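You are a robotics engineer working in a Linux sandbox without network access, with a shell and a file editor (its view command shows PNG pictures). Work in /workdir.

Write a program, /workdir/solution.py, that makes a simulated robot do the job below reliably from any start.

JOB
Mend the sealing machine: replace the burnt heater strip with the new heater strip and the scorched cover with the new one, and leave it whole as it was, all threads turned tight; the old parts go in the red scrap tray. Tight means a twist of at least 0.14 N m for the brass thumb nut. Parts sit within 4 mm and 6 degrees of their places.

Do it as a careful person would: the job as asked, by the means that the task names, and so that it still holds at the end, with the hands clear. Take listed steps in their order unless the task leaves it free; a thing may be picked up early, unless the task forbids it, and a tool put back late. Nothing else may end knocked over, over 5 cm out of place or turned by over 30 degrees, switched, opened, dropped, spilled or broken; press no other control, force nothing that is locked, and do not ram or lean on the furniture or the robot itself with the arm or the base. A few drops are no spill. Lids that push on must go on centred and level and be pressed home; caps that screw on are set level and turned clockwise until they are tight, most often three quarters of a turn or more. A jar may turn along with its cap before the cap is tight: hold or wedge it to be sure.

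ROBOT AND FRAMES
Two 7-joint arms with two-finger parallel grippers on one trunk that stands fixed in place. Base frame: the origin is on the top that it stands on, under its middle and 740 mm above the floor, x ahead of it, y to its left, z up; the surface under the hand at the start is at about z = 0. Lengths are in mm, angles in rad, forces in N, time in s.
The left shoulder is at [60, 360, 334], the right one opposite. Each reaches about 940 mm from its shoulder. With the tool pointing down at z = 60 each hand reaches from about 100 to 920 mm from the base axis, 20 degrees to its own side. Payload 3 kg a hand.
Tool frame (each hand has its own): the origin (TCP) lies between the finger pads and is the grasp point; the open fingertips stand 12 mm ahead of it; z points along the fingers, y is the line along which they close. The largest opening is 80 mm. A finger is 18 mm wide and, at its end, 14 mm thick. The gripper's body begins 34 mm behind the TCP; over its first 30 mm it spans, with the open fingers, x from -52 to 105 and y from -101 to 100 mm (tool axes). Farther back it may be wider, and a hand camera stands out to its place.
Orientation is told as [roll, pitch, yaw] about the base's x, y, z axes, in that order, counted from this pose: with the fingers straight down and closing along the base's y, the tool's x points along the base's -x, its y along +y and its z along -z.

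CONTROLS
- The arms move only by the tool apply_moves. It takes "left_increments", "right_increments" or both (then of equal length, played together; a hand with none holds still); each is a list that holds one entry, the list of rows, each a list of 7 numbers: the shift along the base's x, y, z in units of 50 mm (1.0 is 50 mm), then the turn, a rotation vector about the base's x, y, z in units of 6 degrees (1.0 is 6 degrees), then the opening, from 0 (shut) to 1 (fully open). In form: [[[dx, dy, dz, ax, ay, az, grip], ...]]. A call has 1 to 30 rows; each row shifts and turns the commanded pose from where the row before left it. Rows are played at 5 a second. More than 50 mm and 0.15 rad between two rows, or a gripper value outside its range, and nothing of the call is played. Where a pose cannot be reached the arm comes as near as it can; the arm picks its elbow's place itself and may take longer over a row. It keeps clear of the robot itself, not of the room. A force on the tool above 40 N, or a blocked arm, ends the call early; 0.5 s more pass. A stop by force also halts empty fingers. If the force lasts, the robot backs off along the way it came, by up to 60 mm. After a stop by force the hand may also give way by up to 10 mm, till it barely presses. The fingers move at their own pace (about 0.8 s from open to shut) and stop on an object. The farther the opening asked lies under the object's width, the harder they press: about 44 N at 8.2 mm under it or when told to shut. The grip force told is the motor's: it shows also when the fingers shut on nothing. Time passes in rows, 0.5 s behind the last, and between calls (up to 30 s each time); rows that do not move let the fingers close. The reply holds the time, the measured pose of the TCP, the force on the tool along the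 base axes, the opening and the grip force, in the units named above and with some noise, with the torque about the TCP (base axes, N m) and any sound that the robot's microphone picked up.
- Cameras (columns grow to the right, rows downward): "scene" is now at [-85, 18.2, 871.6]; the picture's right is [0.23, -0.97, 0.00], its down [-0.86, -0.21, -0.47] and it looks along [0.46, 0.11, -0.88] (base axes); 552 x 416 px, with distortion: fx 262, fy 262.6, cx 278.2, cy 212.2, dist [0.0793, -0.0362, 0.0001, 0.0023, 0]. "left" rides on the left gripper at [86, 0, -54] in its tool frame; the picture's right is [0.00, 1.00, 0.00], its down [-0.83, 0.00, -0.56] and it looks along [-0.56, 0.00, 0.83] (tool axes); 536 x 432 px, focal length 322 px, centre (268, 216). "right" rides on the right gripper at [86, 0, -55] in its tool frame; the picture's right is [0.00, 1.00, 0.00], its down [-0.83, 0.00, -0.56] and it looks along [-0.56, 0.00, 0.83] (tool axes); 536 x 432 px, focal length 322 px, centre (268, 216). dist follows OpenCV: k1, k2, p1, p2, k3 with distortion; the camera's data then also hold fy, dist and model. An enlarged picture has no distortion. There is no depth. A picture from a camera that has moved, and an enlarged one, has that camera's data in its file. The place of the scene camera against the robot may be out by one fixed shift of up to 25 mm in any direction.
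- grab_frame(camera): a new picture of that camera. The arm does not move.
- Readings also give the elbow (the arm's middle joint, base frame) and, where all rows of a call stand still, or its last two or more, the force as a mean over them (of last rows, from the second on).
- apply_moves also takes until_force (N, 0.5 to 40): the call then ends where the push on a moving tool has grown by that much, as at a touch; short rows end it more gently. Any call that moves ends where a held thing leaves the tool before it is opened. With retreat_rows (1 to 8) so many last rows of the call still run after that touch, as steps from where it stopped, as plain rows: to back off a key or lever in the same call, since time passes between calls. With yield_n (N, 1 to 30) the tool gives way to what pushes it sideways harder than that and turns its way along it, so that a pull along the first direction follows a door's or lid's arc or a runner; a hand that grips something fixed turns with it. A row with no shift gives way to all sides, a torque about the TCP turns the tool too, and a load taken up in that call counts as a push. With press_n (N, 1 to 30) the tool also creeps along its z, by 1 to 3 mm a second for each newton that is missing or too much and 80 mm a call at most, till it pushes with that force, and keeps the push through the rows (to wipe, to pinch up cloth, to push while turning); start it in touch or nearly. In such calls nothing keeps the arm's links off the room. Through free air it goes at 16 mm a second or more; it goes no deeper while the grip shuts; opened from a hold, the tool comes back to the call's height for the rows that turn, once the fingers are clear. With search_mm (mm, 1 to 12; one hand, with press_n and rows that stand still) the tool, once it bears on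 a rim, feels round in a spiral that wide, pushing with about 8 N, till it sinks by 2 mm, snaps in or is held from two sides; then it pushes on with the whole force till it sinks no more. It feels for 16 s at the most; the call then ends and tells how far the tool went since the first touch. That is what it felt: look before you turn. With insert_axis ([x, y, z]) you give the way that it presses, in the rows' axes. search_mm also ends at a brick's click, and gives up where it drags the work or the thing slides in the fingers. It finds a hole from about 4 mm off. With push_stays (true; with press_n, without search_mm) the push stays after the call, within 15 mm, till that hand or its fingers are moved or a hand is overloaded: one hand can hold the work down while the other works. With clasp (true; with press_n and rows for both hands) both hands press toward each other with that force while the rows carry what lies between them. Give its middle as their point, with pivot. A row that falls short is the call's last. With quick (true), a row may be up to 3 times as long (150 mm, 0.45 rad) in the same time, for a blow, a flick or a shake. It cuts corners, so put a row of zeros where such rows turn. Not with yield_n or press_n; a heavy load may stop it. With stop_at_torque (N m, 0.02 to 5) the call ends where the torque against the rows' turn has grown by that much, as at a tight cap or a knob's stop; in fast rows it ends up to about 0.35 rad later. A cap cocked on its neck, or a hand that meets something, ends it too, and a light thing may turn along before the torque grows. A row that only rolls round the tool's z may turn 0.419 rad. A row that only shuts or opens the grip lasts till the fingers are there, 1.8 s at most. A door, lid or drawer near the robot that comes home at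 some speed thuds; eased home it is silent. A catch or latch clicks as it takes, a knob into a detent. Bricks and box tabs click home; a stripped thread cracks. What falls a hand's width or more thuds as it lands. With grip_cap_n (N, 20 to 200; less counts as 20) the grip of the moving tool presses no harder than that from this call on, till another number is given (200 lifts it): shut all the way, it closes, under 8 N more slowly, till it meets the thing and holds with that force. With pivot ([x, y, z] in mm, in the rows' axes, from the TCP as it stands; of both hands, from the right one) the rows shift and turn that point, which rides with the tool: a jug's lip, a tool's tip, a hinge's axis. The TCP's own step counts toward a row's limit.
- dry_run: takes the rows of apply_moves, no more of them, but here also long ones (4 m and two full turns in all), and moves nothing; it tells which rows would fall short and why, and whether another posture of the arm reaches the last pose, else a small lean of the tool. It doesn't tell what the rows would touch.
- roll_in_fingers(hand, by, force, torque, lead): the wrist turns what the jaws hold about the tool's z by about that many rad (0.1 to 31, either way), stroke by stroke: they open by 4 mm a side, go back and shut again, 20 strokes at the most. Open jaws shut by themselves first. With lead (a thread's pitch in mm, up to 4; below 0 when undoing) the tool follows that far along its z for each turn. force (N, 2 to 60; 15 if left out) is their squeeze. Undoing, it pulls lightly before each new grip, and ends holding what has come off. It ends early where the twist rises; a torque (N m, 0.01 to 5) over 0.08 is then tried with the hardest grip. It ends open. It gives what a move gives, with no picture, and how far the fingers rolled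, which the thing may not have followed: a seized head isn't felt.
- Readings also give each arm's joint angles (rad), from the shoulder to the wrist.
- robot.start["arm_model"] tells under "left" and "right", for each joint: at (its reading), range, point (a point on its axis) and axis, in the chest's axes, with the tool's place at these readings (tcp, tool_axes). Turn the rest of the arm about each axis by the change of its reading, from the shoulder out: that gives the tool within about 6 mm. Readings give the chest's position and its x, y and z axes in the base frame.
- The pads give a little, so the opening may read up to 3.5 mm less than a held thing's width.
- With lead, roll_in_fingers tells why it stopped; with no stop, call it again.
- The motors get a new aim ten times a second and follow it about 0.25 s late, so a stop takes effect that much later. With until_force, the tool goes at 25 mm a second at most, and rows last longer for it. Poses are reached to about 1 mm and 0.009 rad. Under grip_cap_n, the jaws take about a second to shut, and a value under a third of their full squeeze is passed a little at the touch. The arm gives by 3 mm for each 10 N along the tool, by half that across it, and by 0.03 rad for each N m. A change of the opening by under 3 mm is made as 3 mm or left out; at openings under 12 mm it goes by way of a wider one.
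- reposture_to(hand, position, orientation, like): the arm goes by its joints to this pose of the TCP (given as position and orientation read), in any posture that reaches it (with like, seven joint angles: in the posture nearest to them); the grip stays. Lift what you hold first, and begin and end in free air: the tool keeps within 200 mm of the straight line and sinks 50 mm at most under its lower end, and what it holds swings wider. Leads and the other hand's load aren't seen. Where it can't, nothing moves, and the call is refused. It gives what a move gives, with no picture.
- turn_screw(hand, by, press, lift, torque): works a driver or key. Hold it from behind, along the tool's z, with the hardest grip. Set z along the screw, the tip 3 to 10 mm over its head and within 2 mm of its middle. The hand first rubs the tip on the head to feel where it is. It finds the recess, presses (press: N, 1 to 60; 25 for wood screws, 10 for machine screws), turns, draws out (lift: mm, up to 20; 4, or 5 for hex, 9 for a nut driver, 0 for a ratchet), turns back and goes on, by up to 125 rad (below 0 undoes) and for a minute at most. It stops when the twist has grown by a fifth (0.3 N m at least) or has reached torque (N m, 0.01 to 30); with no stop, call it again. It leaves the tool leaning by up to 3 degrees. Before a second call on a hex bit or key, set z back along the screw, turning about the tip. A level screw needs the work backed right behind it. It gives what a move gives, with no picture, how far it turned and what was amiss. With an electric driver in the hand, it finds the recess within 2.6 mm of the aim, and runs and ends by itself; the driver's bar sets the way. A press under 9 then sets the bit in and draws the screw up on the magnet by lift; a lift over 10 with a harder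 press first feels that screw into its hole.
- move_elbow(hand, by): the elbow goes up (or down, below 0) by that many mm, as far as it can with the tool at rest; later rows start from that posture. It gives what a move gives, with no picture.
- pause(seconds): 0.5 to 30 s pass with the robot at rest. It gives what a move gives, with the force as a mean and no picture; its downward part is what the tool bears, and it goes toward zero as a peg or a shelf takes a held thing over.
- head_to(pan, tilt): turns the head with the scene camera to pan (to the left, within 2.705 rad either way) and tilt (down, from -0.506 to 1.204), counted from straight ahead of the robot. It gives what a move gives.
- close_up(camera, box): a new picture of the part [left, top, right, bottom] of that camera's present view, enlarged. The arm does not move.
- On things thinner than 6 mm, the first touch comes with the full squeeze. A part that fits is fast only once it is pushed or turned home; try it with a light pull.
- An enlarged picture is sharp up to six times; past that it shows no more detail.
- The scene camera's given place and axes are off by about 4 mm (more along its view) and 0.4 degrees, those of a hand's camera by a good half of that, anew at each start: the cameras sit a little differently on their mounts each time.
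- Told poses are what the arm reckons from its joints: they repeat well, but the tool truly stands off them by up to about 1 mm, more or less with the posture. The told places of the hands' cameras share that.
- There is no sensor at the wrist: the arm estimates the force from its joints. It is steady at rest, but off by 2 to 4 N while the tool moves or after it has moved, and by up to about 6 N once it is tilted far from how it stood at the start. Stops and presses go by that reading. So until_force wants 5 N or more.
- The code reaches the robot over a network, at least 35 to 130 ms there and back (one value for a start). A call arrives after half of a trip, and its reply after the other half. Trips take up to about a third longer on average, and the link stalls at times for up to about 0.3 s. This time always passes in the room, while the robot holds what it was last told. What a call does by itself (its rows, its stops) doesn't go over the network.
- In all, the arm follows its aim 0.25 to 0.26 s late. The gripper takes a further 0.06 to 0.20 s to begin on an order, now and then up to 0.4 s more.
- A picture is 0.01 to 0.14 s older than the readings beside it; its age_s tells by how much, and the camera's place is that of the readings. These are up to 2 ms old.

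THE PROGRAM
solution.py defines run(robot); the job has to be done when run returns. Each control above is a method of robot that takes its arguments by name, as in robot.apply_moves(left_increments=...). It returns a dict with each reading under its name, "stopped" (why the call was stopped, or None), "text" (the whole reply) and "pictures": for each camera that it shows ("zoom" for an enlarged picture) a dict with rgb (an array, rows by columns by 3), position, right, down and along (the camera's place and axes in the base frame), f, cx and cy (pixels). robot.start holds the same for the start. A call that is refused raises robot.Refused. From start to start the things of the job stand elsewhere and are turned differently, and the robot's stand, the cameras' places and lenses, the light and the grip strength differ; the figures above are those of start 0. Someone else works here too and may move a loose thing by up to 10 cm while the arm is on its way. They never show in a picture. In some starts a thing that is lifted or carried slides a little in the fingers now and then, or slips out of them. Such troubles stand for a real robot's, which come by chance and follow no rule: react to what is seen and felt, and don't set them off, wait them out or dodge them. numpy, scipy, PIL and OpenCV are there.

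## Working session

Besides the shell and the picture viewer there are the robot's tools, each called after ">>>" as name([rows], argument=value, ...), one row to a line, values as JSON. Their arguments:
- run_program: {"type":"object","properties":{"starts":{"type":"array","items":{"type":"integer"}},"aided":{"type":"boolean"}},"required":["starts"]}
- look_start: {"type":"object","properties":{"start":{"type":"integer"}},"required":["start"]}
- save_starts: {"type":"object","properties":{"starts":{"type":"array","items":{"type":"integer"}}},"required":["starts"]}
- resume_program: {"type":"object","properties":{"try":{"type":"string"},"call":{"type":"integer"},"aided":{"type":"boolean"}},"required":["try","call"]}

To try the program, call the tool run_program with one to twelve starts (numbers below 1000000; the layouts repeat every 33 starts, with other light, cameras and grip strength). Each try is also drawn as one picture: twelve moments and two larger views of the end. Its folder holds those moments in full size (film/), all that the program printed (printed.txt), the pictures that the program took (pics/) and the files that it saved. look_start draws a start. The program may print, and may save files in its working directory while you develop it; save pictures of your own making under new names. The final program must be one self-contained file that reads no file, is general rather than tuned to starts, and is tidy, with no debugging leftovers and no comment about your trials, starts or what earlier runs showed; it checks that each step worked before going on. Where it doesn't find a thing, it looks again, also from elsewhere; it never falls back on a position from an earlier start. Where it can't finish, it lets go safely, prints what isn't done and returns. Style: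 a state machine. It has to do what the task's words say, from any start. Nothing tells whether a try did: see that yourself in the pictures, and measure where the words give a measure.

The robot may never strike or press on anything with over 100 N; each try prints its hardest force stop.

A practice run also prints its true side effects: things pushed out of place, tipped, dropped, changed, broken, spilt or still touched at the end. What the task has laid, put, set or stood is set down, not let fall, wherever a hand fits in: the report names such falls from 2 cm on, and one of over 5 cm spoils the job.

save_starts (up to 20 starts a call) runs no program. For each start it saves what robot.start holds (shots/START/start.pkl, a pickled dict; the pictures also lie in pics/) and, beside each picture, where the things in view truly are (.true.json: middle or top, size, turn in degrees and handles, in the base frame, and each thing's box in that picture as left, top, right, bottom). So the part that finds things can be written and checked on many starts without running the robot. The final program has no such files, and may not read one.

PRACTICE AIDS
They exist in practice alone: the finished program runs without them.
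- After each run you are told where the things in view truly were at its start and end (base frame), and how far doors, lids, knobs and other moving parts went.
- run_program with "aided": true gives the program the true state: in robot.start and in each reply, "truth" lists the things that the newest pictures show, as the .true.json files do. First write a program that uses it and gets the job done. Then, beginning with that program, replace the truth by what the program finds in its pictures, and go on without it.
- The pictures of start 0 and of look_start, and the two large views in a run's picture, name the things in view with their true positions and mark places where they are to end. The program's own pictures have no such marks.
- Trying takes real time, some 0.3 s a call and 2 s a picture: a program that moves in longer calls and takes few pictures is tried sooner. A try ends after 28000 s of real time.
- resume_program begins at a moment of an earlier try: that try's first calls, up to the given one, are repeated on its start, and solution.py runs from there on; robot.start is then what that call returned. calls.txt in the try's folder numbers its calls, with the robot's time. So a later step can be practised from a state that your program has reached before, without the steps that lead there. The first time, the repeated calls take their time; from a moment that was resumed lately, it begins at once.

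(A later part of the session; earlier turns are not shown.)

```bash
cd /workdir/tools; cat off.py drops.py an.py x_drop.py; ls
```

```text
import os; os.environ.setdefault('PARTS','abcdefgh')
from dv import *
ALL={p.name:p for p in [WHOLE_SEALER,SEALER,TRAY,FRAME,OLD_COVER,NEW_COVER,OLD_STRIP,NEW_STRIP,*NUTS]}
def many(f):
    o=[]; f=open(f,'rb')
    while True:
        try: o.append(pickle.load(f))
        except EOFError: return o
class Run:
    def __init__(s,n):
        s.d=glob.glob(f'/workdir/runs/{n}')[0]; s.V={v['n']:v for v in many(s.d+'/views.pkl')}; s.F=many(s.d+'/fits.pkl')
    def view(s,n,load=True):
        p=dict(s.V[n]); p['rgb']=cv2.imread(s.d+'/v%03d.png'%n)[:,:,::-1].copy()
        v=View(p,p['camera'],[(fingers(p['width']),p['tool'])],p['white']); v.p=p; v.n=n
        if p['load'] and load: v.screens.append(([ALL[p['load']].bulk],p['tool']@p['held']))
        return v
    def fits(s,n): return [f for f in s.F if n in f['pics']]
    def room(s,f):
        r=Room(); r.at.update({ALL[k]:q for k,q in f['at'].items()}); return r
def tpose(t):
    if t['name']=='bar sealer': return flat(*t['centre'][:2],0,t['yaw']+180)@flat(0,25)
    if t['name']=='red scrap tray': return flat(*t.get('centre',t.get('top'))[:2],0,wrap(t['yaw']+90,180))
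    return flat(*t['centre'][:2],t['foot_top_z'][0],wrap(t['yaw'],180))
def truth(v,name): return [tpose(t) for t in v.p['truth'] if t['name']==name]
def marked(v,solids,pose,others=(),scale=2,crop=None):
    im=cv2.resize(v.rgb[:,:,::-1].astype(np.uint8),None,fx=scale,fy=scale,interpolation=cv2.INTER_CUBIC)
    m=visible_marks(v,solids,pose,others)
    if len(m.points):
        o,pk=nearest_edges(edge_profiles(v,pose,m,4)[0],4); px=(v.pixels(moved(pose,m.points))+.5)*scale-.5
        for (u,w),a,b in zip(px,o,pk): cv2.circle(im,(int(u*16),int(w*16)),20,(0,255,0) if abs(a)<1.2 and b>.02 else (0,255,255) if abs(a)<1.2 else (0,0,255),-1,cv2.LINE_AA,4)
        if crop: lo=np.maximum(px.min(0)-crop,0).astype(int); hi=(px.max(0)+crop).astype(int); im=im[lo[1]:hi[1],lo[0]:hi[0]]
    return im
from off import *
import re
TN={'burnt strip':'burnt heater strip','new strip':'new heater strip','left nut':'brass thumb nut','right nut':'brass thumb nut'}
def seeks(pat):
    """every retrieve state: run, state dict, picture numbers"""
    for d in sorted(glob.glob('/workdir/runs/'+pat)):
        r=Run(d.split('/')[-1]); r.name=d.split('/')[-1]; seen=set()
        calls=[l.split() for l in open(d+'/calls.txt') if l[0].isdigit()]; pic=[int(c[0]) for c in calls if c[3].startswith(('grab_frame','close_up'))]
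        st=sorted(glob.glob(d+'/state_*.pkl'),key=lambda f:int(f.split('_')[-1][:-4])); cs=[int(f.split('_')[-1][:-4]) for f in st]+[10**6]
        cal=[int(re.search(r'call (\d+)',l)[1]) for l in open(d+'/log.txt') if l.startswith('== STATE')]
        for f in st:
            if 'retrieve' not in f: continue
            S=pickle.load(open(f,'rb')); c=S['call']; e=min(x for x in cs if x>c)
            skip=sum(1 for h in S['hands'].values() if h['mount'] is not None)
            ns=[k+1-skip for k,p in enumerate(pic) if c<p<=e]; ns=[n for n in ns if n in r.V]
            key=(S['loss'][1],tuple(S['loss'][2][:3,3].round()))
            if ns and key not in seen: seen.add(key); yield r,S,ns
def true_of(r,S,ns):
    name=TN.get(S['loss'][1],S['loss'][1]); T=[t for n in ns for t in r.V[n]['truth'] if t['name']==name]
    if 'nut' in name:
        tw=[p for k,p in S['at'].items() if 'nut' in k and k!=S['loss'][1]]; T=[t for t in T if all(np.linalg.norm(np.array(t['centre'])-p[:3,3])>12 for p in tw)]
    return T[-1] if T else None
#!/usr/bin/env python3
"""an.py 'NNN*' : what was unusual in the logs"""
import glob,re,sys
for d in sorted(glob.glob('/workdir/runs/'+sys.argv[1]),key=lambda s:int(s.split('start')[1])):
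    out=[];state='';fits=[];shown=None;low=[]
    def say(s):
        global shown
        out.append((state+': ' if shown!=state else '')+s); shown=state
    for l in open(d+'/log.txt'):
        l=l.strip()
        if l.startswith('== STATE'): state=l.split()[2]+'@'+l.split()[4]; fits=[]
        elif l.startswith('fit '):
            m=re.match(r'fit (.*) pic (\[.*?\]) d \((.*?)\) s([\d.]+) n(\d+)',l); te=re.search(r'truth err \[(.*?)\] (\S+)',l)
            fits.append((m[1],m[2],m[3],float(m[4]),[float(x) for x in te[1].split()] if te else None))
        elif l.startswith(('SOUGHT','DROP')): say(l)
        elif l.startswith('< spot'):
            r=l.split('->')[1].split()[0]; name=' '.join(l.split('->')[0].split()[3:]); F=[f for f in fits if f[0]==name]; fits=[]
            best=max(F,key=lambda f:f[3]) if F else None
            if r=='None' or (float(r)>4 and not state.startswith(('find_'))): say('spot %s %s pic%s s%.2f TE%s'%(name,r,best and best[1],best[3] if best else 0,best and best[4]))
            elif best and (best[3]<0.7 or (best[4] and max(map(abs,best[4][:2]))>2.2)): say('weak %s pic%s s%.2f TE%s'%(name,best[1],best[3],best[4]))
        elif l.startswith('HOLD'): say(l)
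        elif l.startswith('< lower_onto'):
            if abs(float(l.split('->')[1].split()[0]))>1.6: say('lower '+l.split('->')[1].split()[0])
        elif re.match(r'< (close_in|close_on|bears_twist).*-> False',l): say(l.split('->')[0][2:].strip()+' NO')
        elif l.startswith('< over_stud'):
            a,b=map(float,re.search(r'\[(.*?)\]',l)[1].split())
            if b-a<150: say('sweep %d'%(b-a))
        elif l.startswith('PRINT') or l.startswith('REFUSED'): say('!! '+l[6:120])
        elif l.startswith('#'):
            if 'stopped in' in l and 'as much as was asked' not in l or ('reach' in l and 'move_' not in l): say(l.split()[0]+' '+re.sub(r'.*q \[.*?\]','',l).strip()[:90])
            h=re.search(r"'heard': '(.*?)'",l)
            if h and h[1] not in('snap','pop'): say(l.split()[0]+' heard '+h[1])
        elif l.startswith('END'): out.append(l[:24])
    r=[];[r.append(o) for o in out if not r or r[-1]!=o]
    print(d.split('/')[-1],' | '.join(r)[:int(sys.argv[2]) if len(sys.argv)>2 else 1500])
_follow = Hand.follow; _G['dropped'] = set(); _G['rng'] = None
_CARRY = 'frame_off old_cover_out right_nut_off left_nut_off old_strip_out new_strip_on left_nut_on right_nut_on new_cover_on frame_on'.split()
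def _fo(self, poses, opening=None, **o):
    job = _G['job']
    if _G['rng'] is None:
        _G['rng'] = np.random.default_rng(int(abs(job.right.aim[0, 3]) * 1000 + abs(job.left.aim[1, 3]) * 77) + __SEED__); _G['which'] = __WHICH__(_G['rng']); L('WHICH', _G['which'])
    if self.load and job.state not in _G['dropped'] and not o and len(poses) > 6 and distance(poses[0], poses[-1]) > 40 and job.state in _G['which']:
        _G['dropped'].add(job.state); k = int(_G['rng'].uniform(0.15, 1) * (len(poses) - 2)); g = self.opening
        L('DROP', self.load.name, _ps(poses[k] @ self.held))
        self.play([(p, g) for p in poses[:k]] + [(p, self.load.hold.width + 9) for p in poses[k:k + 2]]); self.grip(0); self.grip(0)
        return _follow(self, poses[k + 2:], opening, **o)
    return _follow(self, poses, opening, **o)
Hand.follow = _fo
_ret = Job.retrieve
def _r(self):
    try: r = _ret(self); _G['fails'] = 0; return r
    except Setback:
        _G['fails'] = _G.get('fails', 0) + 1
        if _G['fails'] > 1: raise SystemError('gave up seeking')
        raise
Job.retrieve = _r
__SEED__ = 1
__WHICH__ = lambda rng: _CARRY[rng.integers(0, 7):]
an.py
build.py
bundle.py
cal.pkl
cal2.pkl
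col.py
devhook.py
drops.py
dv.py
e1.py
e10.py
e11.py
e12.py
e13.py
e14.py
e15.py
e16.py
e2.py
e3.py
e4.py
e5.py
e6.py
e7.py
e8.py
e9.py
edges.py
fing.py
fing2.py
geo1.py
geo2.py
geo3.py
geo4.py
layouts.py
lg.sh
lib.py
meas.py
mk.sh
model0.py
mont.py
off.py
ortho.py
refit.py
routes.py
sh.py
short.py
show.py
sub.py
t1.py
t_cache.py
t_hold.py
t_plan.py
t_reach.py
t_search.py
t_show.py
t_spot.py
tab.py
x_drop.py
x_leaf.py
```

>>> run_program(starts=[995,999,1001,1002,1004,1005,1006,1007,1009,1011,1012,1015], aided=true)

```text
start 995: the program ran to its end; ended at 926 s after 484 calls; force stops 0; side effects: none; picture: runs/031_start995/film.png
truly, at the start (base frame, mm): bar sealer middle [228.0, 122.0, 44.0], turned -93.0 degrees; new heater strip middle [281.0, 413.0, 21.0], turned 0.0 degrees; new cover middle [282.0, 475.0, 15.0], turned 0.0 degrees; clip frame middle [203.0, 123.0, 66.0], turned -93.0 degrees; brass thumb nut middle [210.0, 251.0, 74.0], turned -93.0 degrees; brass thumb nut middle [196.0, -5.0, 74.0], turned -93.0 degrees; burnt heater strip middle [203.0, 123.0, 65.0], turned -93.0 degrees; scorched cover middle [203.0, 123.0, 61.0], turned -93.0 degrees; red scrap tray top [225.0, -146.0, 6.0], turned -92.0 degrees; sealer leaflet middle [500.0, 152.0, 133.0], turned -90.0 degrees; bar sealer arm middle [325.0, 116.0, 122.0], turned to 135.0 degrees (shut 0.0, open 135.0); spares tray middle [281.0, 449.0, 9.0], turned -90.0 degrees; red scrap tray middle [225.0, -146.0, 12.0], turned -92.0 degrees
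truly, at the end (base frame, mm): bar sealer middle [227.0, 121.0, 44.0], turned -93.0 degrees; new heater strip middle [201.0, 122.0, 64.0], turned -93.0 degrees; new cover middle [201.0, 123.0, 61.0], turned -93.0 degrees; clip frame middle [202.0, 122.0, 66.0], turned -93.0 degrees; brass thumb nut middle [209.0, 250.0, 74.0], turned -55.0 degrees; brass thumb nut middle [195.0, -6.0, 74.0], turned 47.0 degrees; burnt heater strip middle [224.0, -177.0, 9.0], turned 178.0 degrees; scorched cover middle [285.0, -122.0, 15.0], turned 179.0 degrees; red scrap tray top [225.0, -146.0, 6.0], turned -92.0 degrees; red scrap tray middle [225.0, -146.0, 12.0], turned -92.0 degrees; bar sealer arm middle [324.0, 116.0, 122.0], turned to 135.0 degrees (shut 0.0, open 135.0); sealer leaflet middle [500.0, 152.0, 133.0], turned -90.0 degrees
truly, parts that move: bar sealer arm turns from 0 (shut) to 135 (open) degrees: 135 at the start, 135 to 135 on the way, 135 at the end
The sealer is mended.
t 926.3

start 999: the program ran to its end; ended at 933 s after 489 calls; force stops 0; side effects: none; picture: runs/031_start999/film.png
truly, at the start (base frame, mm): bar sealer middle [270.0, 158.0, 44.0], turned -90.0 degrees; new heater strip middle [265.0, 436.0, 21.0], turned -3.0 degrees; new cover middle [269.0, 498.0, 15.0], turned -3.0 degrees; clip frame middle [245.0, 158.0, 66.0], turned -90.0 degrees; brass thumb nut middle [245.0, 286.0, 74.0], turned -90.0 degrees; brass thumb nut middle [245.0, 30.0, 74.0], turned -90.0 degrees; burnt heater strip middle [245.0, 158.0, 65.0], turned -90.0 degrees; scorched cover middle [245.0, 158.0, 61.0], turned -90.0 degrees; red scrap tray top [239.0, -97.0, 6.0], turned -86.0 degrees; sealer leaflet middle [571.0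, 151.0, 133.0], turned -91.0 degrees; bar sealer arm middle [367.0, 158.0, 122.0], turned to 135.0 degrees (shut 0.0, open 135.0); spares tray middle [267.0, 472.0, 9.0], turned -93.0 degrees
truly, at the end (base frame, mm): bar sealer middle [270.0, 158.0, 44.0], turned -90.0 degrees; new heater strip middle [245.0, 158.0, 64.0], turned -90.0 degrees; new cover middle [245.0, 157.0, 61.0], turned -90.0 degrees; clip frame middle [245.0, 158.0, 66.0], turned -90.0 degrees; brass thumb nut middle [245.0, 286.0, 74.0], turned 99.0 degrees; brass thumb nut middle [245.0, 30.0, 74.0], turned 101.0 degrees; burnt heater strip middle [243.0, -130.0, 9.0], turned -177.0 degrees; scorched cover middle [182.0, -76.0, 15.0], turned -177.0 degrees; red scrap tray top [239.0, -97.0, 6.0], turned -86.0 degrees; red scrap tray middle [239.0, -97.0, 12.0], turned -86.0 degrees; bar sealer arm middle [367.0, 158.0, 122.0], turned to 135.0 degrees (shut 0.0, open 135.0); sealer leaflet middle [571.0, 151.0, 133.0], turned -91.0 degrees
truly, parts that move: bar sealer arm turns from 0 (shut) to 135 (open) degrees: 135 at the start, 135 to 135 on the way, 135 at the end
The sealer is mended.
t 933.0

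start 1001: the program ran to its end; ended at 937 s after 490 calls; force stops 0; side effects: none; picture: runs/031_start1001/film.png
truly, at the start (base frame, mm): bar sealer middle [287.0, 121.0, 44.0], turned -90.0 degrees; new heater strip middle [279.0, 439.0, 21.0], turned -8.0 degrees; new cover middle [288.0, 501.0, 15.0], turned -8.0 degrees; clip frame middle [262.0, 121.0, 66.0], turned -90.0 degrees; brass thumb nut middle [261.0, 249.0, 74.0], turned -90.0 degrees; brass thumb nut middle [262.0, -7.0, 74.0], turned -90.0 degrees; burnt heater strip middle [262.0, 121.0, 65.0], turned -90.0 degrees; scorched cover middle [262.0, 121.0, 61.0], turned -90.0 degrees; red scrap tray top [294.0, -156.0, 6.0], turned -85.0 degrees; bar sealer arm middle [384.0, 121.0, 122.0], turned to 135.0 degrees (shut 0.0, open 135.0); sealer leaflet middle [538.0, 159.0, 133.0], turned -91.0 degrees; spares tray middle [284.0, 475.0, 9.0], turned -98.0 degrees; red scrap tray middle [294.0, -156.0, 12.0], turned -85.0 degrees
truly, at the end (base frame, mm): bar sealer middle [287.0, 120.0, 44.0], turned -89.0 degrees; new heater strip middle [262.0, 120.0, 64.0], turned -89.0 degrees; new cover middle [262.0, 119.0, 61.0], turned -89.0 degrees; clip frame middle [262.0, 120.0, 66.0], turned -89.0 degrees; brass thumb nut middle [260.0, 248.0, 74.0], turned 87.0 degrees; brass thumb nut middle [263.0, -8.0, 74.0], turned 95.0 degrees; burnt heater strip middle [296.0, -189.0, 9.0], turned -175.0 degrees; scorched cover middle [348.0, -128.0, 15.0], turned -175.0 degrees; red scrap tray top [294.0, -156.0, 6.0], turned -85.0 degrees; red scrap tray middle [294.0, -156.0, 12.0], turned -85.0 degrees; bar sealer arm middle [384.0, 121.0, 122.0], turned to 135.0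 degrees (shut 0.0, open 135.0); sealer leaflet middle [538.0, 159.0, 133.0], turned -91.0 degrees
truly, parts that move: bar sealer arm turns from 0 (shut) to 135 (open) degrees: 135 at the start, 135 to 135 on the way, 135 at the end
left_nut_on: the left nut has left the fingers.
The sealer is mended.
t 937.4

start 1002: the program ran to its end; ended at 971 s after 487 calls; force stops 0; side effects: none; picture: runs/031_start1002/film.png
truly, at the start (base frame, mm): bar sealer middle [270.0, 158.0, 44.0], turned -90.0 degrees; new heater strip middle [307.0, 433.0, 21.0], turned 5.0 degrees; new cover middle [301.0, 495.0, 15.0], turned 5.0 degrees; clip frame middle [245.0, 158.0, 66.0], turned -90.0 degrees; brass thumb nut middle [245.0, 286.0, 74.0], turned -90.0 degrees; brass thumb nut middle [245.0, 30.0, 74.0], turned -90.0 degrees; burnt heater strip middle [245.0, 158.0, 65.0], turned -90.0 degrees; scorched cover middle [245.0, 158.0, 61.0], turned -90.0 degrees; red scrap tray top [273.0, -139.0, 6.0], turned -77.0 degrees; sealer leaflet middle [558.0, 150.0, 133.0], turned -89.0 degrees; bar sealer arm middle [367.0, 158.0, 122.0], turned to 135.0 degrees (shut 0.0, open 135.0); spares tray middle [303.0, 469.0, 9.0], turned -85.0 degrees; red scrap tray middle [273.0, -139.0, 12.0], turned -77.0 degrees
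truly, at the end (base frame, mm): bar sealer middle [270.0, 157.0, 44.0], turned -90.0 degrees; new heater strip middle [245.0, 158.0, 64.0], turned -90.0 degrees; new cover middle [245.0, 157.0, 61.0], turned -90.0 degrees; clip frame middle [245.0, 157.0, 66.0], turned -90.0 degrees; brass thumb nut middle [245.0, 285.0, 74.0], turned -173.0 degrees; brass thumb nut middle [244.0, 29.0, 74.0], turned -147.0 degrees; burnt heater strip middle [280.0, -169.0, 9.0], turned -167.0 degrees; scorched cover middle [268.0, -113.0, 15.0], turned -167.0 degrees; red scrap tray top [273.0, -139.0, 6.0], turned -77.0 degrees; red scrap tray middle [273.0, -139.0, 12.0], turned -77.0 degrees; bar sealer arm middle [367.0, 157.0, 122.0], turned to 135.0 degrees (shut 0.0, open 135.0); sealer leaflet middle [558.0, 150.0, 133.0], turned -89.0 degrees
truly, parts that move: bar sealer arm turns from 0 (shut) to 135 (open) degrees: 135 at the start, 135 to 135 on the way, 135 at the end
The sealer is mended.
t 970.5

start 1004: the program ran to its end; ended at 974 s after 495 calls; force stops 0; side effects: none; picture: runs/031_start1004/film.png
truly, at the start (base frame, mm): bar sealer middle [274.0, 140.0, 44.0], turned -91.0 degrees; new heater strip middle [326.0, 426.0, 21.0], turned 0.0 degrees; new cover middle [267.0, 482.0, 15.0], turned -176.0 degrees; clip frame middle [249.0, 140.0, 66.0], turned -91.0 degrees; brass thumb nut middle [251.0, 268.0, 74.0], turned -91.0 degrees; brass thumb nut middle [247.0, 12.0, 74.0], turned -91.0 degrees; burnt heater strip middle [249.0, 140.0, 65.0], turned -91.0 degrees; scorched cover middle [249.0, 140.0, 61.0], turned -91.0 degrees; red scrap tray top [248.0, -145.0, 6.0], turned -102.0 degrees; sealer leaflet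 middle [547.0, 156.0, 133.0], turned -93.0 degrees; bar sealer arm middle [371.0, 139.0, 122.0], turned to 135.0 degrees (shut 0.0, open 135.0); spares tray middle [326.0, 462.0, 9.0], turned -90.0 degrees
truly, at the end (base frame, mm): bar sealer middle [274.0, 140.0, 44.0], turned -91.0 degrees; new heater strip middle [249.0, 139.0, 64.0], turned -92.0 degrees; new cover middle [249.0, 139.0, 61.0], turned 89.0 degrees; clip frame middle [249.0, 140.0, 66.0], turned -91.0 degrees; brass thumb nut middle [252.0, 268.0, 74.0], turned -137.0 degrees; brass thumb nut middle [246.0, 12.0, 74.0], turned -132.0 degrees; burnt heater strip middle [241.0, -175.0, 9.0], turned 168.0 degrees; scorched cover middle [253.0, -120.0, 15.0], turned 168.0 degrees; red scrap tray top [248.0, -145.0, 6.0], turned -102.0 degrees; red scrap tray middle [248.0, -145.0, 12.0], turned -102.0 degrees; sealer leaflet middle [547.0, 156.0, 133.0], turned -93.0 degrees; bar sealer arm middle [371.0, 138.0, 122.0], turned to 135.0 degrees (shut 0.0, open 135.0)
truly, parts that move: bar sealer arm turns from 0 (shut) to 135 (open) degrees: 135 at the start, 135 to 135 on the way, 135 at the end
left_nut_on: the left nut has left the fingers.
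The sealer is mended.
t 973.6

start 1005: the program ran to its end; ended at 903 s after 478 calls; force stops 0; side effects: none; picture: runs/031_start1005/film.png
truly, at the start (base frame, mm): bar sealer middle [280.0, 153.0, 44.0], turned -92.0 degrees; new heater strip middle [314.0, 451.0, 21.0], turned -4.0 degrees; new cover middle [319.0, 513.0, 15.0], turned -4.0 degrees; clip frame middle [255.0, 154.0, 66.0], turned -92.0 degrees; brass thumb nut middle [258.0, 282.0, 74.0], turned -92.0 degrees; brass thumb nut middle [251.0, 26.0, 74.0], turned -92.0 degrees; burnt heater strip middle [255.0, 154.0, 65.0], turned -92.0 degrees; scorched cover middle [255.0, 154.0, 61.0], turned -92.0 degrees; red scrap tray top [254.0, -141.0, 6.0], turned -94.0 degrees; bar sealer arm middle [377.0, 150.0, 122.0], turned to 135.0 degrees (shut 0.0, open 135.0); sealer leaflet middle [543.0, 157.0, 133.0], turned -87.0 degrees; spares tray middle [317.0, 487.0, 9.0], turned -94.0 degrees
truly, at the end (base frame, mm): bar sealer middle [278.0, 152.0, 44.0], turned -92.0 degrees; new heater strip middle [253.0, 152.0, 64.0], turned -92.0 degrees; new cover middle [253.0, 153.0, 61.0], turned -91.0 degrees; clip frame middle [253.0, 153.0, 66.0], turned -92.0 degrees; brass thumb nut middle [256.0, 281.0, 74.0], turned 160.0 degrees; brass thumb nut middle [250.0, 25.0, 74.0], turned 50.0 degrees; burnt heater strip middle [254.0, -172.0, 9.0], turned 175.0 degrees; scorched cover middle [259.0, -116.0, 15.0], turned 175.0 degrees; red scrap tray top [254.0, -141.0, 6.0], turned -94.0 degrees; red scrap tray middle [254.0, -141.0, 12.0], turned -94.0 degrees; bar sealer arm middle [375.0, 150.0, 122.0], turned to 135.0 degrees (shut 0.0, open 135.0); sealer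 leaflet middle [543.0, 157.0, 133.0], turned -87.0 degrees
truly, parts that move: bar sealer arm turns from 0 (shut) to 135 (open) degrees: 135 at the start, 135 to 135 on the way, 135 at the end
The sealer is mended.
t 903.3

start 1006: the program ran to its end; ended at 969 s after 500 calls; force stops 0; side effects: none; picture: runs/031_start1006/film.png
truly, at the start (base frame, mm): bar sealer middle [273.0, 151.0, 44.0], turned -90.0 degrees; new heater strip middle [348.0, 444.0, 21.0], turned 7.0 degrees; new cover middle [340.0, 506.0, 15.0], turned 7.0 degrees; clip frame middle [248.0, 151.0, 66.0], turned -90.0 degrees; brass thumb nut middle [248.0, 279.0, 74.0], turned -90.0 degrees; brass thumb nut middle [248.0, 23.0, 74.0], turned -90.0 degrees; burnt heater strip middle [248.0, 151.0, 65.0], turned -90.0 degrees; scorched cover middle [248.0, 151.0, 61.0], turned -90.0 degrees; red scrap tray top [257.0, -137.0, 6.0], turned -105.0 degrees; sealer leaflet middle [546.0, 156.0, 133.0], turned -90.0 degrees; bar sealer arm middle [370.0, 150.0, 122.0], turned to 135.0 degrees (shut 0.0, open 135.0); spares tray middle [344.0, 480.0, 9.0], turned -83.0 degrees; red scrap tray middle [257.0, -137.0, 12.0], turned -105.0 degrees
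truly, at the end (base frame, mm): bar sealer middle [273.0, 150.0, 44.0], turned -90.0 degrees; new heater strip middle [248.0, 150.0, 64.0], turned -90.0 degrees; new cover middle [249.0, 150.0, 61.0], turned -90.0 degrees; clip frame middle [248.0, 150.0, 66.0], turned -90.0 degrees; brass thumb nut middle [248.0, 278.0, 74.0], turned 155.0 degrees; brass thumb nut middle [247.0, 22.0, 74.0], turned -129.0 degrees; burnt heater strip middle [246.0, -166.0, 9.0], turned 165.0 degrees; scorched cover middle [266.0, -112.0, 15.0], turned 165.0 degrees; red scrap tray top [257.0, -137.0, 6.0], turned -105.0 degrees; red scrap tray middle [257.0, -137.0, 12.0], turned -105.0 degrees; bar sealer arm middle [370.0, 150.0, 122.0], turned to 135.0 degrees (shut 0.0, open 135.0); sealer leaflet middle [546.0, 156.0, 133.0], turned -90.0 degrees
truly, parts that move: bar sealer arm turns from 0 (shut) to 135 (open) degrees: 135 at the start, 135 to 135 on the way, 135 at the end
The sealer is mended.
t 969.0

start 1007: the program ran to its end; ended at 433 s after 215 calls; force stops 0; side effects: none; picture: runs/031_start1007/film.png
truly, at the start (base frame, mm): bar sealer middle [283.0, 143.0, 44.0], turned -91.0 degrees; new heater strip middle [356.0, 440.0, 21.0], turned -8.0 degrees; new cover middle [365.0, 501.0, 15.0], turned -8.0 degrees; clip frame middle [258.0, 143.0, 66.0], turned -91.0 degrees; brass thumb nut middle [260.0, 271.0, 74.0], turned -91.0 degrees; brass thumb nut middle [255.0, 15.0, 74.0], turned -91.0 degrees; burnt heater strip middle [258.0, 143.0, 65.0], turned -91.0 degrees; scorched cover middle [258.0, 143.0, 61.0], turned -91.0 degrees; red scrap tray top [216.0, -147.0, 6.0], turned -76.0 degrees; bar sealer arm middle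 [380.0, 140.0, 122.0], turned to 135.0 degrees (shut 0.0, open 135.0); sealer leaflet middle [576.0, 157.0, 133.0], turned -89.0 degrees; spares tray middle [361.0, 476.0, 9.0], turned -98.0 degrees; red scrap tray middle [216.0, -147.0, 12.0], turned -76.0 degrees
truly, at the end (base frame, mm): bar sealer middle [282.0, 143.0, 44.0], turned -91.0 degrees; new heater strip middle [257.0, 143.0, 65.0], turned -91.0 degrees; new cover middle [365.0, 501.0, 15.0], turned -8.0 degrees; clip frame middle [461.0, -284.0, 12.0], turned 180.0 degrees; brass thumb nut middle [296.0, 58.0, 59.0], turned -69.0 degrees; burnt heater strip middle [225.0, -177.0, 9.0], turned -166.0 degrees; scorched cover middle [211.0, -121.0, 15.0], turned -166.0 degrees; red scrap tray top [216.0, -147.0, 6.0], turned -76.0 degrees; bar sealer arm middle [379.0, 140.0, 122.0], turned to 135.0 degrees (shut 0.0, open 135.0); red scrap tray middle [216.0, -147.0, 12.0], turned -76.0 degrees; sealer leaflet middle [576.0, 157.0, 133.0], turned -89.0 degrees; spares tray middle [361.0, 476.0, 9.0], turned -98.0 degrees
truly, parts that move: bar sealer arm turns from 0 (shut) to 135 (open) degrees: 135 at the start, 135 to 135 on the way, 135 at the end
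new_strip_on: the left hand finds no way.
new_strip_on: the left hand finds no way.
new_strip_on: the left hand finds no way.
new_strip_on: the left hand finds no way.
new_strip_on: the left hand finds no way.
new_strip_on: the left hand finds no way.
Not done: new strip on, left nut on, left nut tight, right nut on, right nut tight, new cover on, frame on, frame home, inspect, hands clear
t 432.7

start 1009: the program ran to its end; ended at 1048 s after 540 calls; force stops 0; side effects: none; picture: runs/031_start1009/film.png
truly, at the start (base frame, mm): bar sealer middle [270.0, 158.0, 44.0], turned -90.0 degrees; new heater strip middle [283.0, 470.0, 21.0], turned 4.0 degrees; new cover middle [320.0, 520.0, 15.0], turned -172.0 degrees; clip frame middle [245.0, 158.0, 66.0], turned -90.0 degrees; brass thumb nut middle [245.0, 286.0, 74.0], turned -90.0 degrees; brass thumb nut middle [245.0, 30.0, 74.0], turned -90.0 degrees; burnt heater strip middle [245.0, 158.0, 65.0], turned -90.0 degrees; scorched cover middle [245.0, 158.0, 61.0], turned -90.0 degrees; red scrap tray top [284.0, -161.0, 6.0], turned -92.0 degrees; bar sealer arm middle [367.0, 158.0, 122.0], turned to 135.0 degrees (shut 0.0, open 135.0); sealer leaflet middle [560.0, 158.0, 133.0], turned -90.0 degrees; spares tray middle [280.0, 506.0, 9.0], turned -86.0 degrees; red scrap tray middle [284.0, -161.0, 12.0], turned -92.0 degrees
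truly, at the end (base frame, mm): bar sealer middle [269.0, 158.0, 44.0], turned -90.0 degrees; new heater strip middle [244.0, 158.0, 64.0], turned -90.0 degrees; new cover middle [245.0, 157.0, 61.0], turned 90.0 degrees; clip frame middle [244.0, 158.0, 66.0], turned -90.0 degrees; brass thumb nut middle [245.0, 286.0, 74.0], turned 75.0 degrees; brass thumb nut middle [244.0, 30.0, 74.0], turned 92.0 degrees; burnt heater strip middle [284.0, -191.0, 9.0], turned 178.0 degrees; scorched cover middle [286.0, -134.0, 15.0], turned 179.0 degrees; red scrap tray top [284.0, -161.0, 6.0], turned -92.0 degrees; red scrap tray middle [284.0, -161.0, 12.0], turned -92.0 degrees; bar sealer arm middle [366.0, 157.0, 122.0], turned to 135.0 degrees (shut 0.0, open 135.0); sealer leaflet middle [560.0, 158.0, 133.0], turned -90.0 degrees
truly, parts that move: bar sealer arm turns from 0 (shut) to 135 (open) degrees: 135 at the start, 135 to 135 on the way, 135 at the end
The sealer is mended.
t 1047.5

start 1011: the program ran to its end; ended at 955 s after 478 calls; force stops 0; side effects: none; picture: runs/031_start1011/film.png
truly, at the start (base frame, mm): bar sealer middle [279.0, 145.0, 44.0], turned -91.0 degrees; new heater strip middle [353.0, 468.0, 21.0], turned 13.0 degrees; new cover middle [303.0, 515.0, 15.0], turned -169.0 degrees; clip frame middle [254.0, 146.0, 66.0], turned -91.0 degrees; brass thumb nut middle [258.0, 274.0, 74.0], turned -91.0 degrees; brass thumb nut middle [251.0, 18.0, 74.0], turned -91.0 degrees; burnt heater strip middle [254.0, 146.0, 65.0], turned -91.0 degrees; scorched cover middle [254.0, 146.0, 61.0], turned -91.0 degrees; red scrap tray top [240.0, -163.0, 6.0], turned -74.0 degrees; sealer leaflet middle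 [539.0, 160.0, 133.0], turned -88.0 degrees; bar sealer arm middle [376.0, 143.0, 122.0], turned to 135.0 degrees (shut 0.0, open 135.0); spares tray middle [345.0, 503.0, 9.0], turned -77.0 degrees
truly, at the end (base frame, mm): bar sealer middle [279.0, 144.0, 44.0], turned -92.0 degrees; new heater strip middle [254.0, 146.0, 64.0], turned -92.0 degrees; new cover middle [254.0, 145.0, 61.0], turned 88.0 degrees; clip frame middle [254.0, 145.0, 66.0], turned -92.0 degrees; brass thumb nut middle [258.0, 273.0, 74.0], turned 136.0 degrees; brass thumb nut middle [251.0, 17.0, 74.0], turned 49.0 degrees; burnt heater strip middle [249.0, -194.0, 9.0], turned -164.0 degrees; scorched cover middle [233.0, -140.0, 15.0], turned -164.0 degrees; red scrap tray top [240.0, -163.0, 6.0], turned -74.0 degrees; red scrap tray middle [240.0, -163.0, 12.0], turned -74.0 degrees; sealer leaflet middle [539.0, 160.0, 133.0], turned -88.0 degrees; bar sealer arm middle [376.0, 141.0, 122.0], turned to 135.0 degrees (shut 0.0, open 135.0)
truly, parts that move: bar sealer arm turns from 0 (shut) to 135 (open) degrees: 135 at the start, 135 to 135 on the way, 135 at the end
The sealer is mended.
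t 954.7

start 1012: the program ran to its end; ended at 936 s after 482 calls; force stops 0; side effects: none; picture: runs/031_start1012/film.png
truly, at the start (base frame, mm): bar sealer middle [287.0, 156.0, 44.0], turned -91.0 degrees; new heater strip middle [306.0, 438.0, 21.0], turned -7.0 degrees; new cover middle [313.0, 499.0, 15.0], turned -7.0 degrees; clip frame middle [262.0, 157.0, 66.0], turned -91.0 degrees; brass thumb nut middle [263.0, 285.0, 74.0], turned -91.0 degrees; brass thumb nut middle [261.0, 29.0, 74.0], turned -91.0 degrees; burnt heater strip middle [262.0, 157.0, 65.0], turned -91.0 degrees; scorched cover middle [262.0, 157.0, 61.0], turned -91.0 degrees; red scrap tray top [256.0, -141.0, 6.0], turned -108.0 degrees; sealer leaflet middle [560.0, 158.0, 133.0], turned -90.0 degrees; bar sealer arm middle [384.0, 156.0, 122.0], turned to 135.0 degrees (shut 0.0, open 135.0); spares tray middle [310.0, 474.0, 9.0], turned -97.0 degrees
truly, at the end (base frame, mm): bar sealer middle [287.0, 156.0, 44.0], turned -91.0 degrees; new heater strip middle [262.0, 156.0, 64.0], turned -91.0 degrees; new cover middle [262.0, 157.0, 61.0], turned -90.0 degrees; clip frame middle [262.0, 157.0, 66.0], turned -91.0 degrees; brass thumb nut middle [263.0, 285.0, 74.0], turned 48.0 degrees; brass thumb nut middle [260.0, 29.0, 74.0], turned -42.0 degrees; burnt heater strip middle [247.0, -169.0, 9.0], turned 162.0 degrees; scorched cover middle [265.0, -117.0, 15.0], turned 162.0 degrees; red scrap tray top [256.0, -141.0, 6.0], turned -108.0 degrees; red scrap tray middle [256.0, -141.0, 12.0], turned -108.0 degrees; bar sealer arm middle [384.0, 155.0, 122.0], turned to 135.0 degrees (shut 0.0, open 135.0); sealer leaflet middle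 [560.0, 158.0, 133.0], turned -90.0 degrees
truly, parts that move: bar sealer arm turns from 0 (shut) to 135 (open) degrees: 135 at the start, 135 to 135 on the way, 135 at the end
frame_off: the clip frame has left the fingers.
The sealer is mended.
t 936.0

start 1015: the program ran to its end; ended at 452 s after 229 calls; force stops 0; side effects: none; picture: runs/031_start1015/film.png
truly, at the start (base frame, mm): bar sealer middle [289.0, 113.0, 44.0], turned -93.0 degrees; new heater strip middle [292.0, 455.0, 21.0], turned -13.0 degrees; new cover middle [307.0, 515.0, 15.0], turned -13.0 degrees; clip frame middle [264.0, 114.0, 66.0], turned -93.0 degrees; brass thumb nut middle [270.0, 242.0, 74.0], turned -93.0 degrees; brass thumb nut middle [258.0, -14.0, 74.0], turned -93.0 degrees; burnt heater strip middle [264.0, 114.0, 65.0], turned -93.0 degrees; scorched cover middle [264.0, 114.0, 61.0], turned -93.0 degrees; red scrap tray top [255.0, -164.0, 6.0], turned -94.0 degrees; sealer leaflet middle [526.0, 156.0, 133.0], turned -94.0 degrees; bar sealer arm middle [386.0, 108.0, 122.0], turned to 135.0 degrees (shut 0.0, open 135.0); spares tray middle [301.0, 490.0, 9.0], turned -103.0 degrees
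truly, at the end (base frame, mm): bar sealer middle [289.0, 113.0, 44.0], turned -93.0 degrees; new heater strip middle [264.0, 113.0, 65.0], turned -93.0 degrees; new cover middle [306.0, 515.0, 15.0], turned -13.0 degrees; clip frame middle [461.0, -345.0, 12.0], turned -180.0 degrees; brass thumb nut middle [301.0, 27.0, 59.0], turned -70.0 degrees; brass thumb nut middle [315.0, -18.0, 59.0], turned -160.0 degrees; burnt heater strip middle [252.0, -194.0, 9.0], turned 176.0 degrees; scorched cover middle [285.0, -140.0, 15.0], turned 176.0 degrees; red scrap tray top [255.0, -164.0, 6.0], turned -94.0 degrees; bar sealer arm middle [386.0, 108.0, 122.0], turned to 135.0 degrees (shut 0.0, open 135.0); sealer leaflet middle [526.0, 156.0, 133.0], turned -94.0 degrees; red scrap tray middle [255.0, -164.0, 12.0], turned -94.0 degrees; spares tray middle [301.0, 490.0, 9.0], turned -103.0 degrees
truly, parts that move: bar sealer arm turns from 0 (shut) to 135 (open) degrees: 135 at the start, 135 to 135 on the way, 135 at the end
new_strip_on: the left hand finds no way.
new_strip_on: the left hand finds no way.
new_strip_on: the left hand finds no way.
new_strip_on: the left hand finds no way.
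new_strip_on: the left hand finds no way.
new_strip_on: the left hand finds no way.
Not done: new strip on, left nut on, left nut tight, right nut on, right nut tight, new cover on, frame on, frame home, inspect, hands clear
t 452.2
```

```bash
cd /workdir/runs; awk '/STATE find_spares/,/STATE left_nut_on/' 031_start1009/log.txt | grep -v 'fit new strip pic \[40\]\|dry' | cut -c1-200 | head -75
```

```text
== STATE find_spares call 194 t 411.0
  < route right   -> z350 (400.0 -250.0 350.0 | 180.0 0.0 180.00) [0.1s]
  #196 414.5 R apply n12 [400.1, -249.8, 350.5] [0.2 0.2 0.1] F [-0.7, 0.4, -1.1] Tz 0.05 w 80.1 q [ 0.5 -0.2  0.4]   
  #197 417.2 L repos n0 [520.9, 439.7, 420.1] [ 0.4 -0.1  0.4] F [0.8, 0.1, 0.7] Tz 0.04 w 80.1 q [-0.2  0.1 -0.2]   
  < route left   -> z420 (330.0 460.0 320.0 | 180.0 -30.0 180.00) [0.1s]
  #199 420.8 L apply n13 [329.0, 460.4, 320.4] [-0.1 30.  -0.3] F [0.0, -0.7, 0.2] Tz -0.05 w 80.1 q [-0.3  0.  -0.2]   
    fit - pic [-1] d (4.7 -1.3 -1.6 | 0.1 -0.0 -0.07) s0.97 n82 sp [0.08 0.12 0.06] 
    fit new strip pic [35] d (3.3 -0.3 -0.1 | 0.0 -0.0 -0.41) s0.96 n78 sp [0.67 0.1  0.66] truth err [10.5  0.3 -0.1] 0.07 tilt 0
    fit new strip pic [35] d (-1.3 0.2 -0.0 | 0.0 0.0 -0.42) s0.83 n73 sp [0.76 0.1  0.69] truth err [-6.7 -0.9 -0. ] 0.07 tilt 0
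    fit new strip pic [35] d (0.2 -0.5 -0.1 | 0.0 0.0 -0.41) s0.80 n67 sp [1.16 0.11 0.69] truth err [24.3  1.3 -0.1] 0.08 tilt 0
    fit new strip pic [35] d (0.1 0.4 -0.0 | 0.0 0.0 -0.42) s0.72 n66 sp [1.1  0.1  0.69] truth err [-22.1  -2.   -0. ] 0.07 tilt 0
    fit new strip pic [35] d (-1.2 0.4 -0.0 | 0.0 0.0 -0.42) s0.66 n59 sp [1.91 0.11 0.69] truth err [-43.   -3.5  -0. ] 0.06 tilt 0
    fit new strip pic [35] d (-0.3 -0.5 -0.0 | 0.0 -0.0 -0.40) s0.68 n59 sp [1.92 0.11 0.7 ] truth err [43.4  2.7 -0. ] 0.08 tilt 0
    fit new cover pic [36] d (-0.2 -0.2 -0.1 | 0.0 0.0 0.24) s0.96 n76 sp [0.51 0.16 0.65] truth err [ 1.5 -0.6 -0.1] -0.39 tilt 0
    fit new cover pic [36] d (-0.1 1.2 0.0 | -0.0 0.0 0.36) s0.47 n42 sp [2.45 0.24 0.7 ] truth err [  6.8 -60.4   0. ] -3.96 tilt 0
    fit new cover pic [36] d (-2.0 0.9 0.0 | -0.0 -0.0 0.38) s0.65 n48 sp [1.3  0.22 0.69] truth err [-23.9 -62.6   0. ] -3.93 tilt 0
    fit new cover pic [36] d (-3.7 1.3 0.0 | -0.0 0.0 0.33) s0.69 n56 sp [0.77 0.18 0.69] truth err [-93.9 -67.7   0. ] -3.98 tilt 0
    fit new cover pic [36] d (3.9 0.2 0.1 | -0.0 -0.0 0.46) s0.60 n52 sp [0.97 0.21 0.69] truth err [ 23.5 -59.3   0.1] -3.86 tilt 0
    fit new cover pic [36] d (2.1 -3.2 -0.1 | -0.0 -0.0 0.43) s0.66 n53 sp [1.61 0.17 0.69] truth err [-68.1 -70.   -0.1] -3.88 tilt 0
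== STATE new_strip_on call 202 t 420.8
  < route left   -> z320 (301.0 470.8 99.1 | -180.0 -30.0 -175.93) [0.1s]
  #204 426.3 L apply n11 [299.7, 470.3, 99.3] [ 4.  29.9 -0.3] F [0.4, -0.7, -0.3] Tz 0.07 w 28.5 q [-0.3 -0.  -0.1]   
  < hover left new strip   -> (-35.0 0.0 7.5 | 180.0 -30.0 180.00) [0.2s]
    fit new strip pic [37] d (-0.6 0.2 -0.0 | -0.0 0.0 -0.02) s0.72 n69 sp [0.7  0.04 0.58] truth err [ 9.8  0.4 -0. ] 0.05 tilt 0
    fit new strip pic [37] d (-0.0 -0.0 -0.0 | -0.0 0.0 -0.02) s0.86 n73 sp [4.   0.03 0.58] truth err [-11.9  -1.1  -0. ] 0.05 tilt 0
    fit new strip pic [37] d (1.0 -0.2 -0.1 | -0.0 -0.0 -0.02) s0.74 n71 sp [1.   0.04 0.58] truth err [ 5.9  0.2 -0.1] 0.05 tilt 0
    fit new strip pic [37] d (1.0 0.1 -0.0 | -0.0 0.0 -0.02) s0.72 n70 sp [0.87 0.03 0.58] truth err [-29.2  -2.3  -0. ] 0.06 tilt 0
    fit new strip pic [37] d (0.0 -0.3 -0.1 | -0.0 -0.0 -0.02) s0.76 n70 sp [0.53 0.04 0.59] truth err [23.1  1.4 -0.1] 0.05 tilt 0
    fit new strip pic [37] d (0.0 -4.4 -0.0 | 0.0 0.0 -0.02) s0.86 n73 sp [4.   0.03 0.58] truth err [-14.4  -1.3  -0. ] 0.05 tilt 0
    fit new strip pic [37] d (-0.0 -4.5 -0.0 | 0.0 0.0 -0.02) s0.86 n73 sp [4.   0.04 0.58] truth err [ 3.8  0.  -0. ] 0.05 tilt 0
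  < spot left new strip -> 0.71 [0.5s]
  #206 428.2 L apply n3 [273.1, 468.7, 53.6] [ 4.  29.9 -0.3] F [0.1, -0.5, 1.4] Tz -0.05 w 28.5 q [-0.3 -0.1 -0.1]   
    fit new strip pic [38] d (-1.4 0.4 -0.2 | -0.0 -0.0 -0.03) s0.70 n67 sp [0.5  0.04 0.48] truth err [ 8.4  0.7 -0.2] 0.03 tilt 0
    fit new strip pic [38] d (0.0 -0.0 -0.2 | -0.0 -0.0 -0.03) s0.86 n72 sp [4.   0.03 0.48] truth err [-35.   -2.4  -0.2] 0.03 tilt 0
    fit new strip pic [38] d (0.0 0.0 -0.2 | -0.0 0.0 -0.03) s0.86 n72 sp [4.   0.03 0.48] truth err [-54.6  -3.7  -0.2] 0.03 tilt 0
    fit new strip pic [38] d (0.0 0.0 -0.2 | -0.0 0.0 -0.03) s0.86 n72 sp [4.   0.03 0.48] truth err [-74.2  -5.1  -0.2] 0.03 tilt 0
    fit new strip pic [38] d (-0.0 -0.0 -0.2 | -0.0 -0.0 -0.03) s0.86 n72 sp [4.   0.03 0.48] truth err [-15.4  -1.   -0.2] 0.03 tilt 0
    fit new strip pic [38] d (-0.0 -0.1 -0.2 | -0.0 -0.0 -0.03) s0.86 n72 sp [4.   0.04 0.48] truth err [ 2.8  0.3 -0.2] 0.03 tilt 0
    fit new strip pic [38] d (0.4 0.3 -0.2 | -0.0 0.0 -0.03) s0.70 n67 sp [0.65 0.04 0.48] truth err [-90.6  -6.3  -0.2] 0.02 tilt 0
  < spot left new strip -> 1.52 [0.6s]
  #208 430.4 L apply n4 [271.8, 469.0, 53.4] [ 4.  29.9 -0.3] F [-0.8, -0.6, 1.6] Tz 0.07 w 28.5 q [-0.3 -0.1 -0.1]   
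  #209 431.9 L apply n4 [272.5, 469.6, 53.3] [ 4.  29.9 -0.3] F [0.0, 0.3, 1.7] Tz 0.03 w 28.5 q [-0.3 -0.1 -0.1]   
  #210 436.3 L apply n19 [256.0, 468.6, 26.4] [ 4.  29.9 -0.3] F [0.1, -2.5, 0.2] Tz -0.06 w 28.5 q [-0.4 -0.1 -0.1] {'until_force': 8.0}  
    fit new strip pic [39] d (-0.1 0.1 -0.3 | -0.0 -0.0 0.02) s0.70 n67 sp [0.35 0.06 0.37] truth err [ 8.3  0.8 -0.3] 0.05 tilt 0
    fit new strip pic [39] d (0.0 -0.1 -0.3 | -0.0 0.0 0.02) s0.86 n72 sp [4.   0.04 0.37] truth err [-93.8  -6.4  -0.3] 0.04 tilt 0
    fit new strip pic [39] d (0.0 -0.1 -0.3 | -0.0 -0.0 0.02) s0.86 n72 sp [4.   0.03 0.37] truth err [-33.6  -2.2  -0.3] 0.04 tilt 0
    fit new strip pic [39] d (0.0 -0.1 -0.3 | -0.0 0.0 0.02) s0.86 n72 sp [4.   0.05 0.37] truth err [-113.4   -7.8   -0.3] 0.04 tilt 0
    fit new strip pic [39] d (0.0 -0.1 -0.3 | -0.0 0.0 0.02) s0.86 n72 sp [4.   0.03 0.37] truth err [-74.2  -5.   -0.3] 0.05 tilt 0
    fit new strip pic [39] d (0.0 -0.1 -0.3 | -0.0 -0.0 0.02) s0.86 n72 sp [4.   0.04 0.37] truth err [-14.   -0.8  -0.3] 0.04 tilt 0
    fit new strip pic [39] d (0.0 -0.1 -0.3 | -0.0 0.0 0.02) s0.86 n72 sp [4.   0.03 0.37] truth err [-53.2  -3.6  -0.3] 0.04 tilt 0
  < spot left new strip -> 0.18 [0.5s]
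  < close_in left new strip  -> True [1.6s]
  #212 438.4 L apply n2 [255.9, 468.6, 26.4] [ 4.  29.9 -0.3] F [-0.1, -2.4, 0.1] Tz -0.04 w 13.2 q [-0.4 -0.1 -0.1]   
  < close_on left new strip -> True [0.0s]
  #213 442.9 L apply n19 [255.9, 468.2, 49.4] [ 4.  29.9 -0.3] F [-0.6, -1.0, -1.0] Tz -0.24 w 13.2 q [-0.4 -0.1 -0.1] {'until_force': 12.0}  
  #214 443.9 L apply n2 [255.8, 468.1, 59.2] [ 4.  29.9 -0.3] F [0.4, -0.3, -0.5] Tz -0.14 w 13.2 q [-0.4 -0.1 -0.1]   
HOLD new strip pic 40 (-2.9 -0.1 -4.8 | -0.0 3.2 -0.22) TE [ 6.3  0.3 -5. ] -0.08 tilt 0
  < route left   -> z235 (220.0 191.6 118.4 | 180.0 -26.7 90.14) [0.1s]
  #217 451.2 L apply n28 [219.3, 191.4, 118.1] [-89.7  26.5  -0.2] F [0.2, -0.1, 0.6] Tz 0.02 w 13.2 q [ 0.5  0.6 -0.5]   
    fit new strip pic [41] d (-2.0 -0.1 1.1 | -0.0 -0.9 -0.38) s0.76 n65 sp [0.65 0.08 1.08] truth err [ 0.3 -2.9  4. ] -0.15 tilt 3
    fit new strip pic [41] d (3.1 -0.1 0.3 | -0.0 5.5 -0.33) s0.74 n60 sp [0.52 0.08 1.12] truth err [ 0.3 -9.5 13. ] -0.09 tilt 3
    fit new strip pic [41] d (3.4 -0.1 0.5 | -0.0 3.0 -0.35) s0.66 n59 sp [0.5  0.08 1.04] truth err [ 0.3 -9.4 10.5] -0.11 tilt 3
    fit new strip pic [41] d (1.6 -0.1 0.7 | 0.0 0.5 -0.38) s0.75 n65 sp [0.45 0.07 1.05] truth err [ 0.3 -7.2  8. ] -0.14 tilt 3
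    fit new strip pic [41] d (-2.2 -0.1 0.5 | 0.0 -1.7 -0.37) s0.76 n66 sp [0.67 0.08 1.07] truth err [ 0.3 -2.7  5.4] -0.15 tilt 3
    fit new strip pic [41] d (-0.9 -0.1 0.3 | 0.0 -4.0 -0.38) s0.75 n64 sp [0.62 0.08 1.09] truth err [ 0.3 -3.2  2.9] -0.16 tilt 3
    fit new strip pic [41] d (-0.0 -0.1 -0.4 | 0.0 -5.6 -0.36) s0.84 n65 sp [3.   0.09 1.12] truth err [ 0.3 -2.9 -0.1] -0.15 tilt 3
    fit new strip pic [41] d (-0.0 0.1 -1.1 | 0.0 -6.0 -0.26) s0.78 n59 sp [3.  0.1 1.2] truth err [ 0.4 -1.6 -2.9] -0.06 tilt 3
    fit new strip pic [41] d (3.2 -0.1 0.8 | -0.0 6.3 -0.34) s0.66 n60 sp [0.5  0.07 1.05] truth err [ 0.3 -9.5 11.5] -0.10 tilt 3
    fit new strip pic [41] d (1.2 -0.1 1.2 | -0.0 3.9 -0.37) s0.68 n61 sp [0.53 0.07 1.02] truth err [ 0.3 -7.2  8.9] -0.14 tilt 3
    fit new strip pic [41] d (2.8 -0.1 1.4 | 0.0 1.2 -0.37) s0.76 n64 sp [0.49 0.07 1.06] truth err [ 0.3 -8.4  6.8] -0.14 tilt 3
    fit new strip pic [41] d (-2.0 -0.1 1.1 | -0.0 -0.9 -0.38) s0.76 n65 sp [0.65 0.08 1.08] truth err [ 0.3 -2.9  4. ] -0.15 tilt 3
    fit new strip pic [41] d (-0.1 -0.0 0.7 | 0.0 -3.0 -0.34) s0.86 n67 sp [3.   0.08 1.03] truth err [ 0.3 -4.   1.2] -0.12 tilt 3
    fit new strip pic [41] d (-0.0 0.0 -0.2 | 0.0 -4.7 -0.32) s0.83 n64 sp [3.   0.1  1.22] truth err [ 0.3 -3.  -1.8] -0.11 tilt 3
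    fit new strip pic [41] d (-0.0 0.1 -1.0 | 0.0 -4.7 -0.20) s0.75 n58 sp [3.   0.1  1.24] truth err [ 0.4 -1.6 -4.8] -0.01 tilt 3
    fit new strip pic [41] d (3.6 -0.1 1.8 | -0.0 7.4 -0.36) s0.67 n60 sp [0.48 0.07 1.02] truth err [ 0.3 -9.7  9.6] -0.12 tilt 3
```

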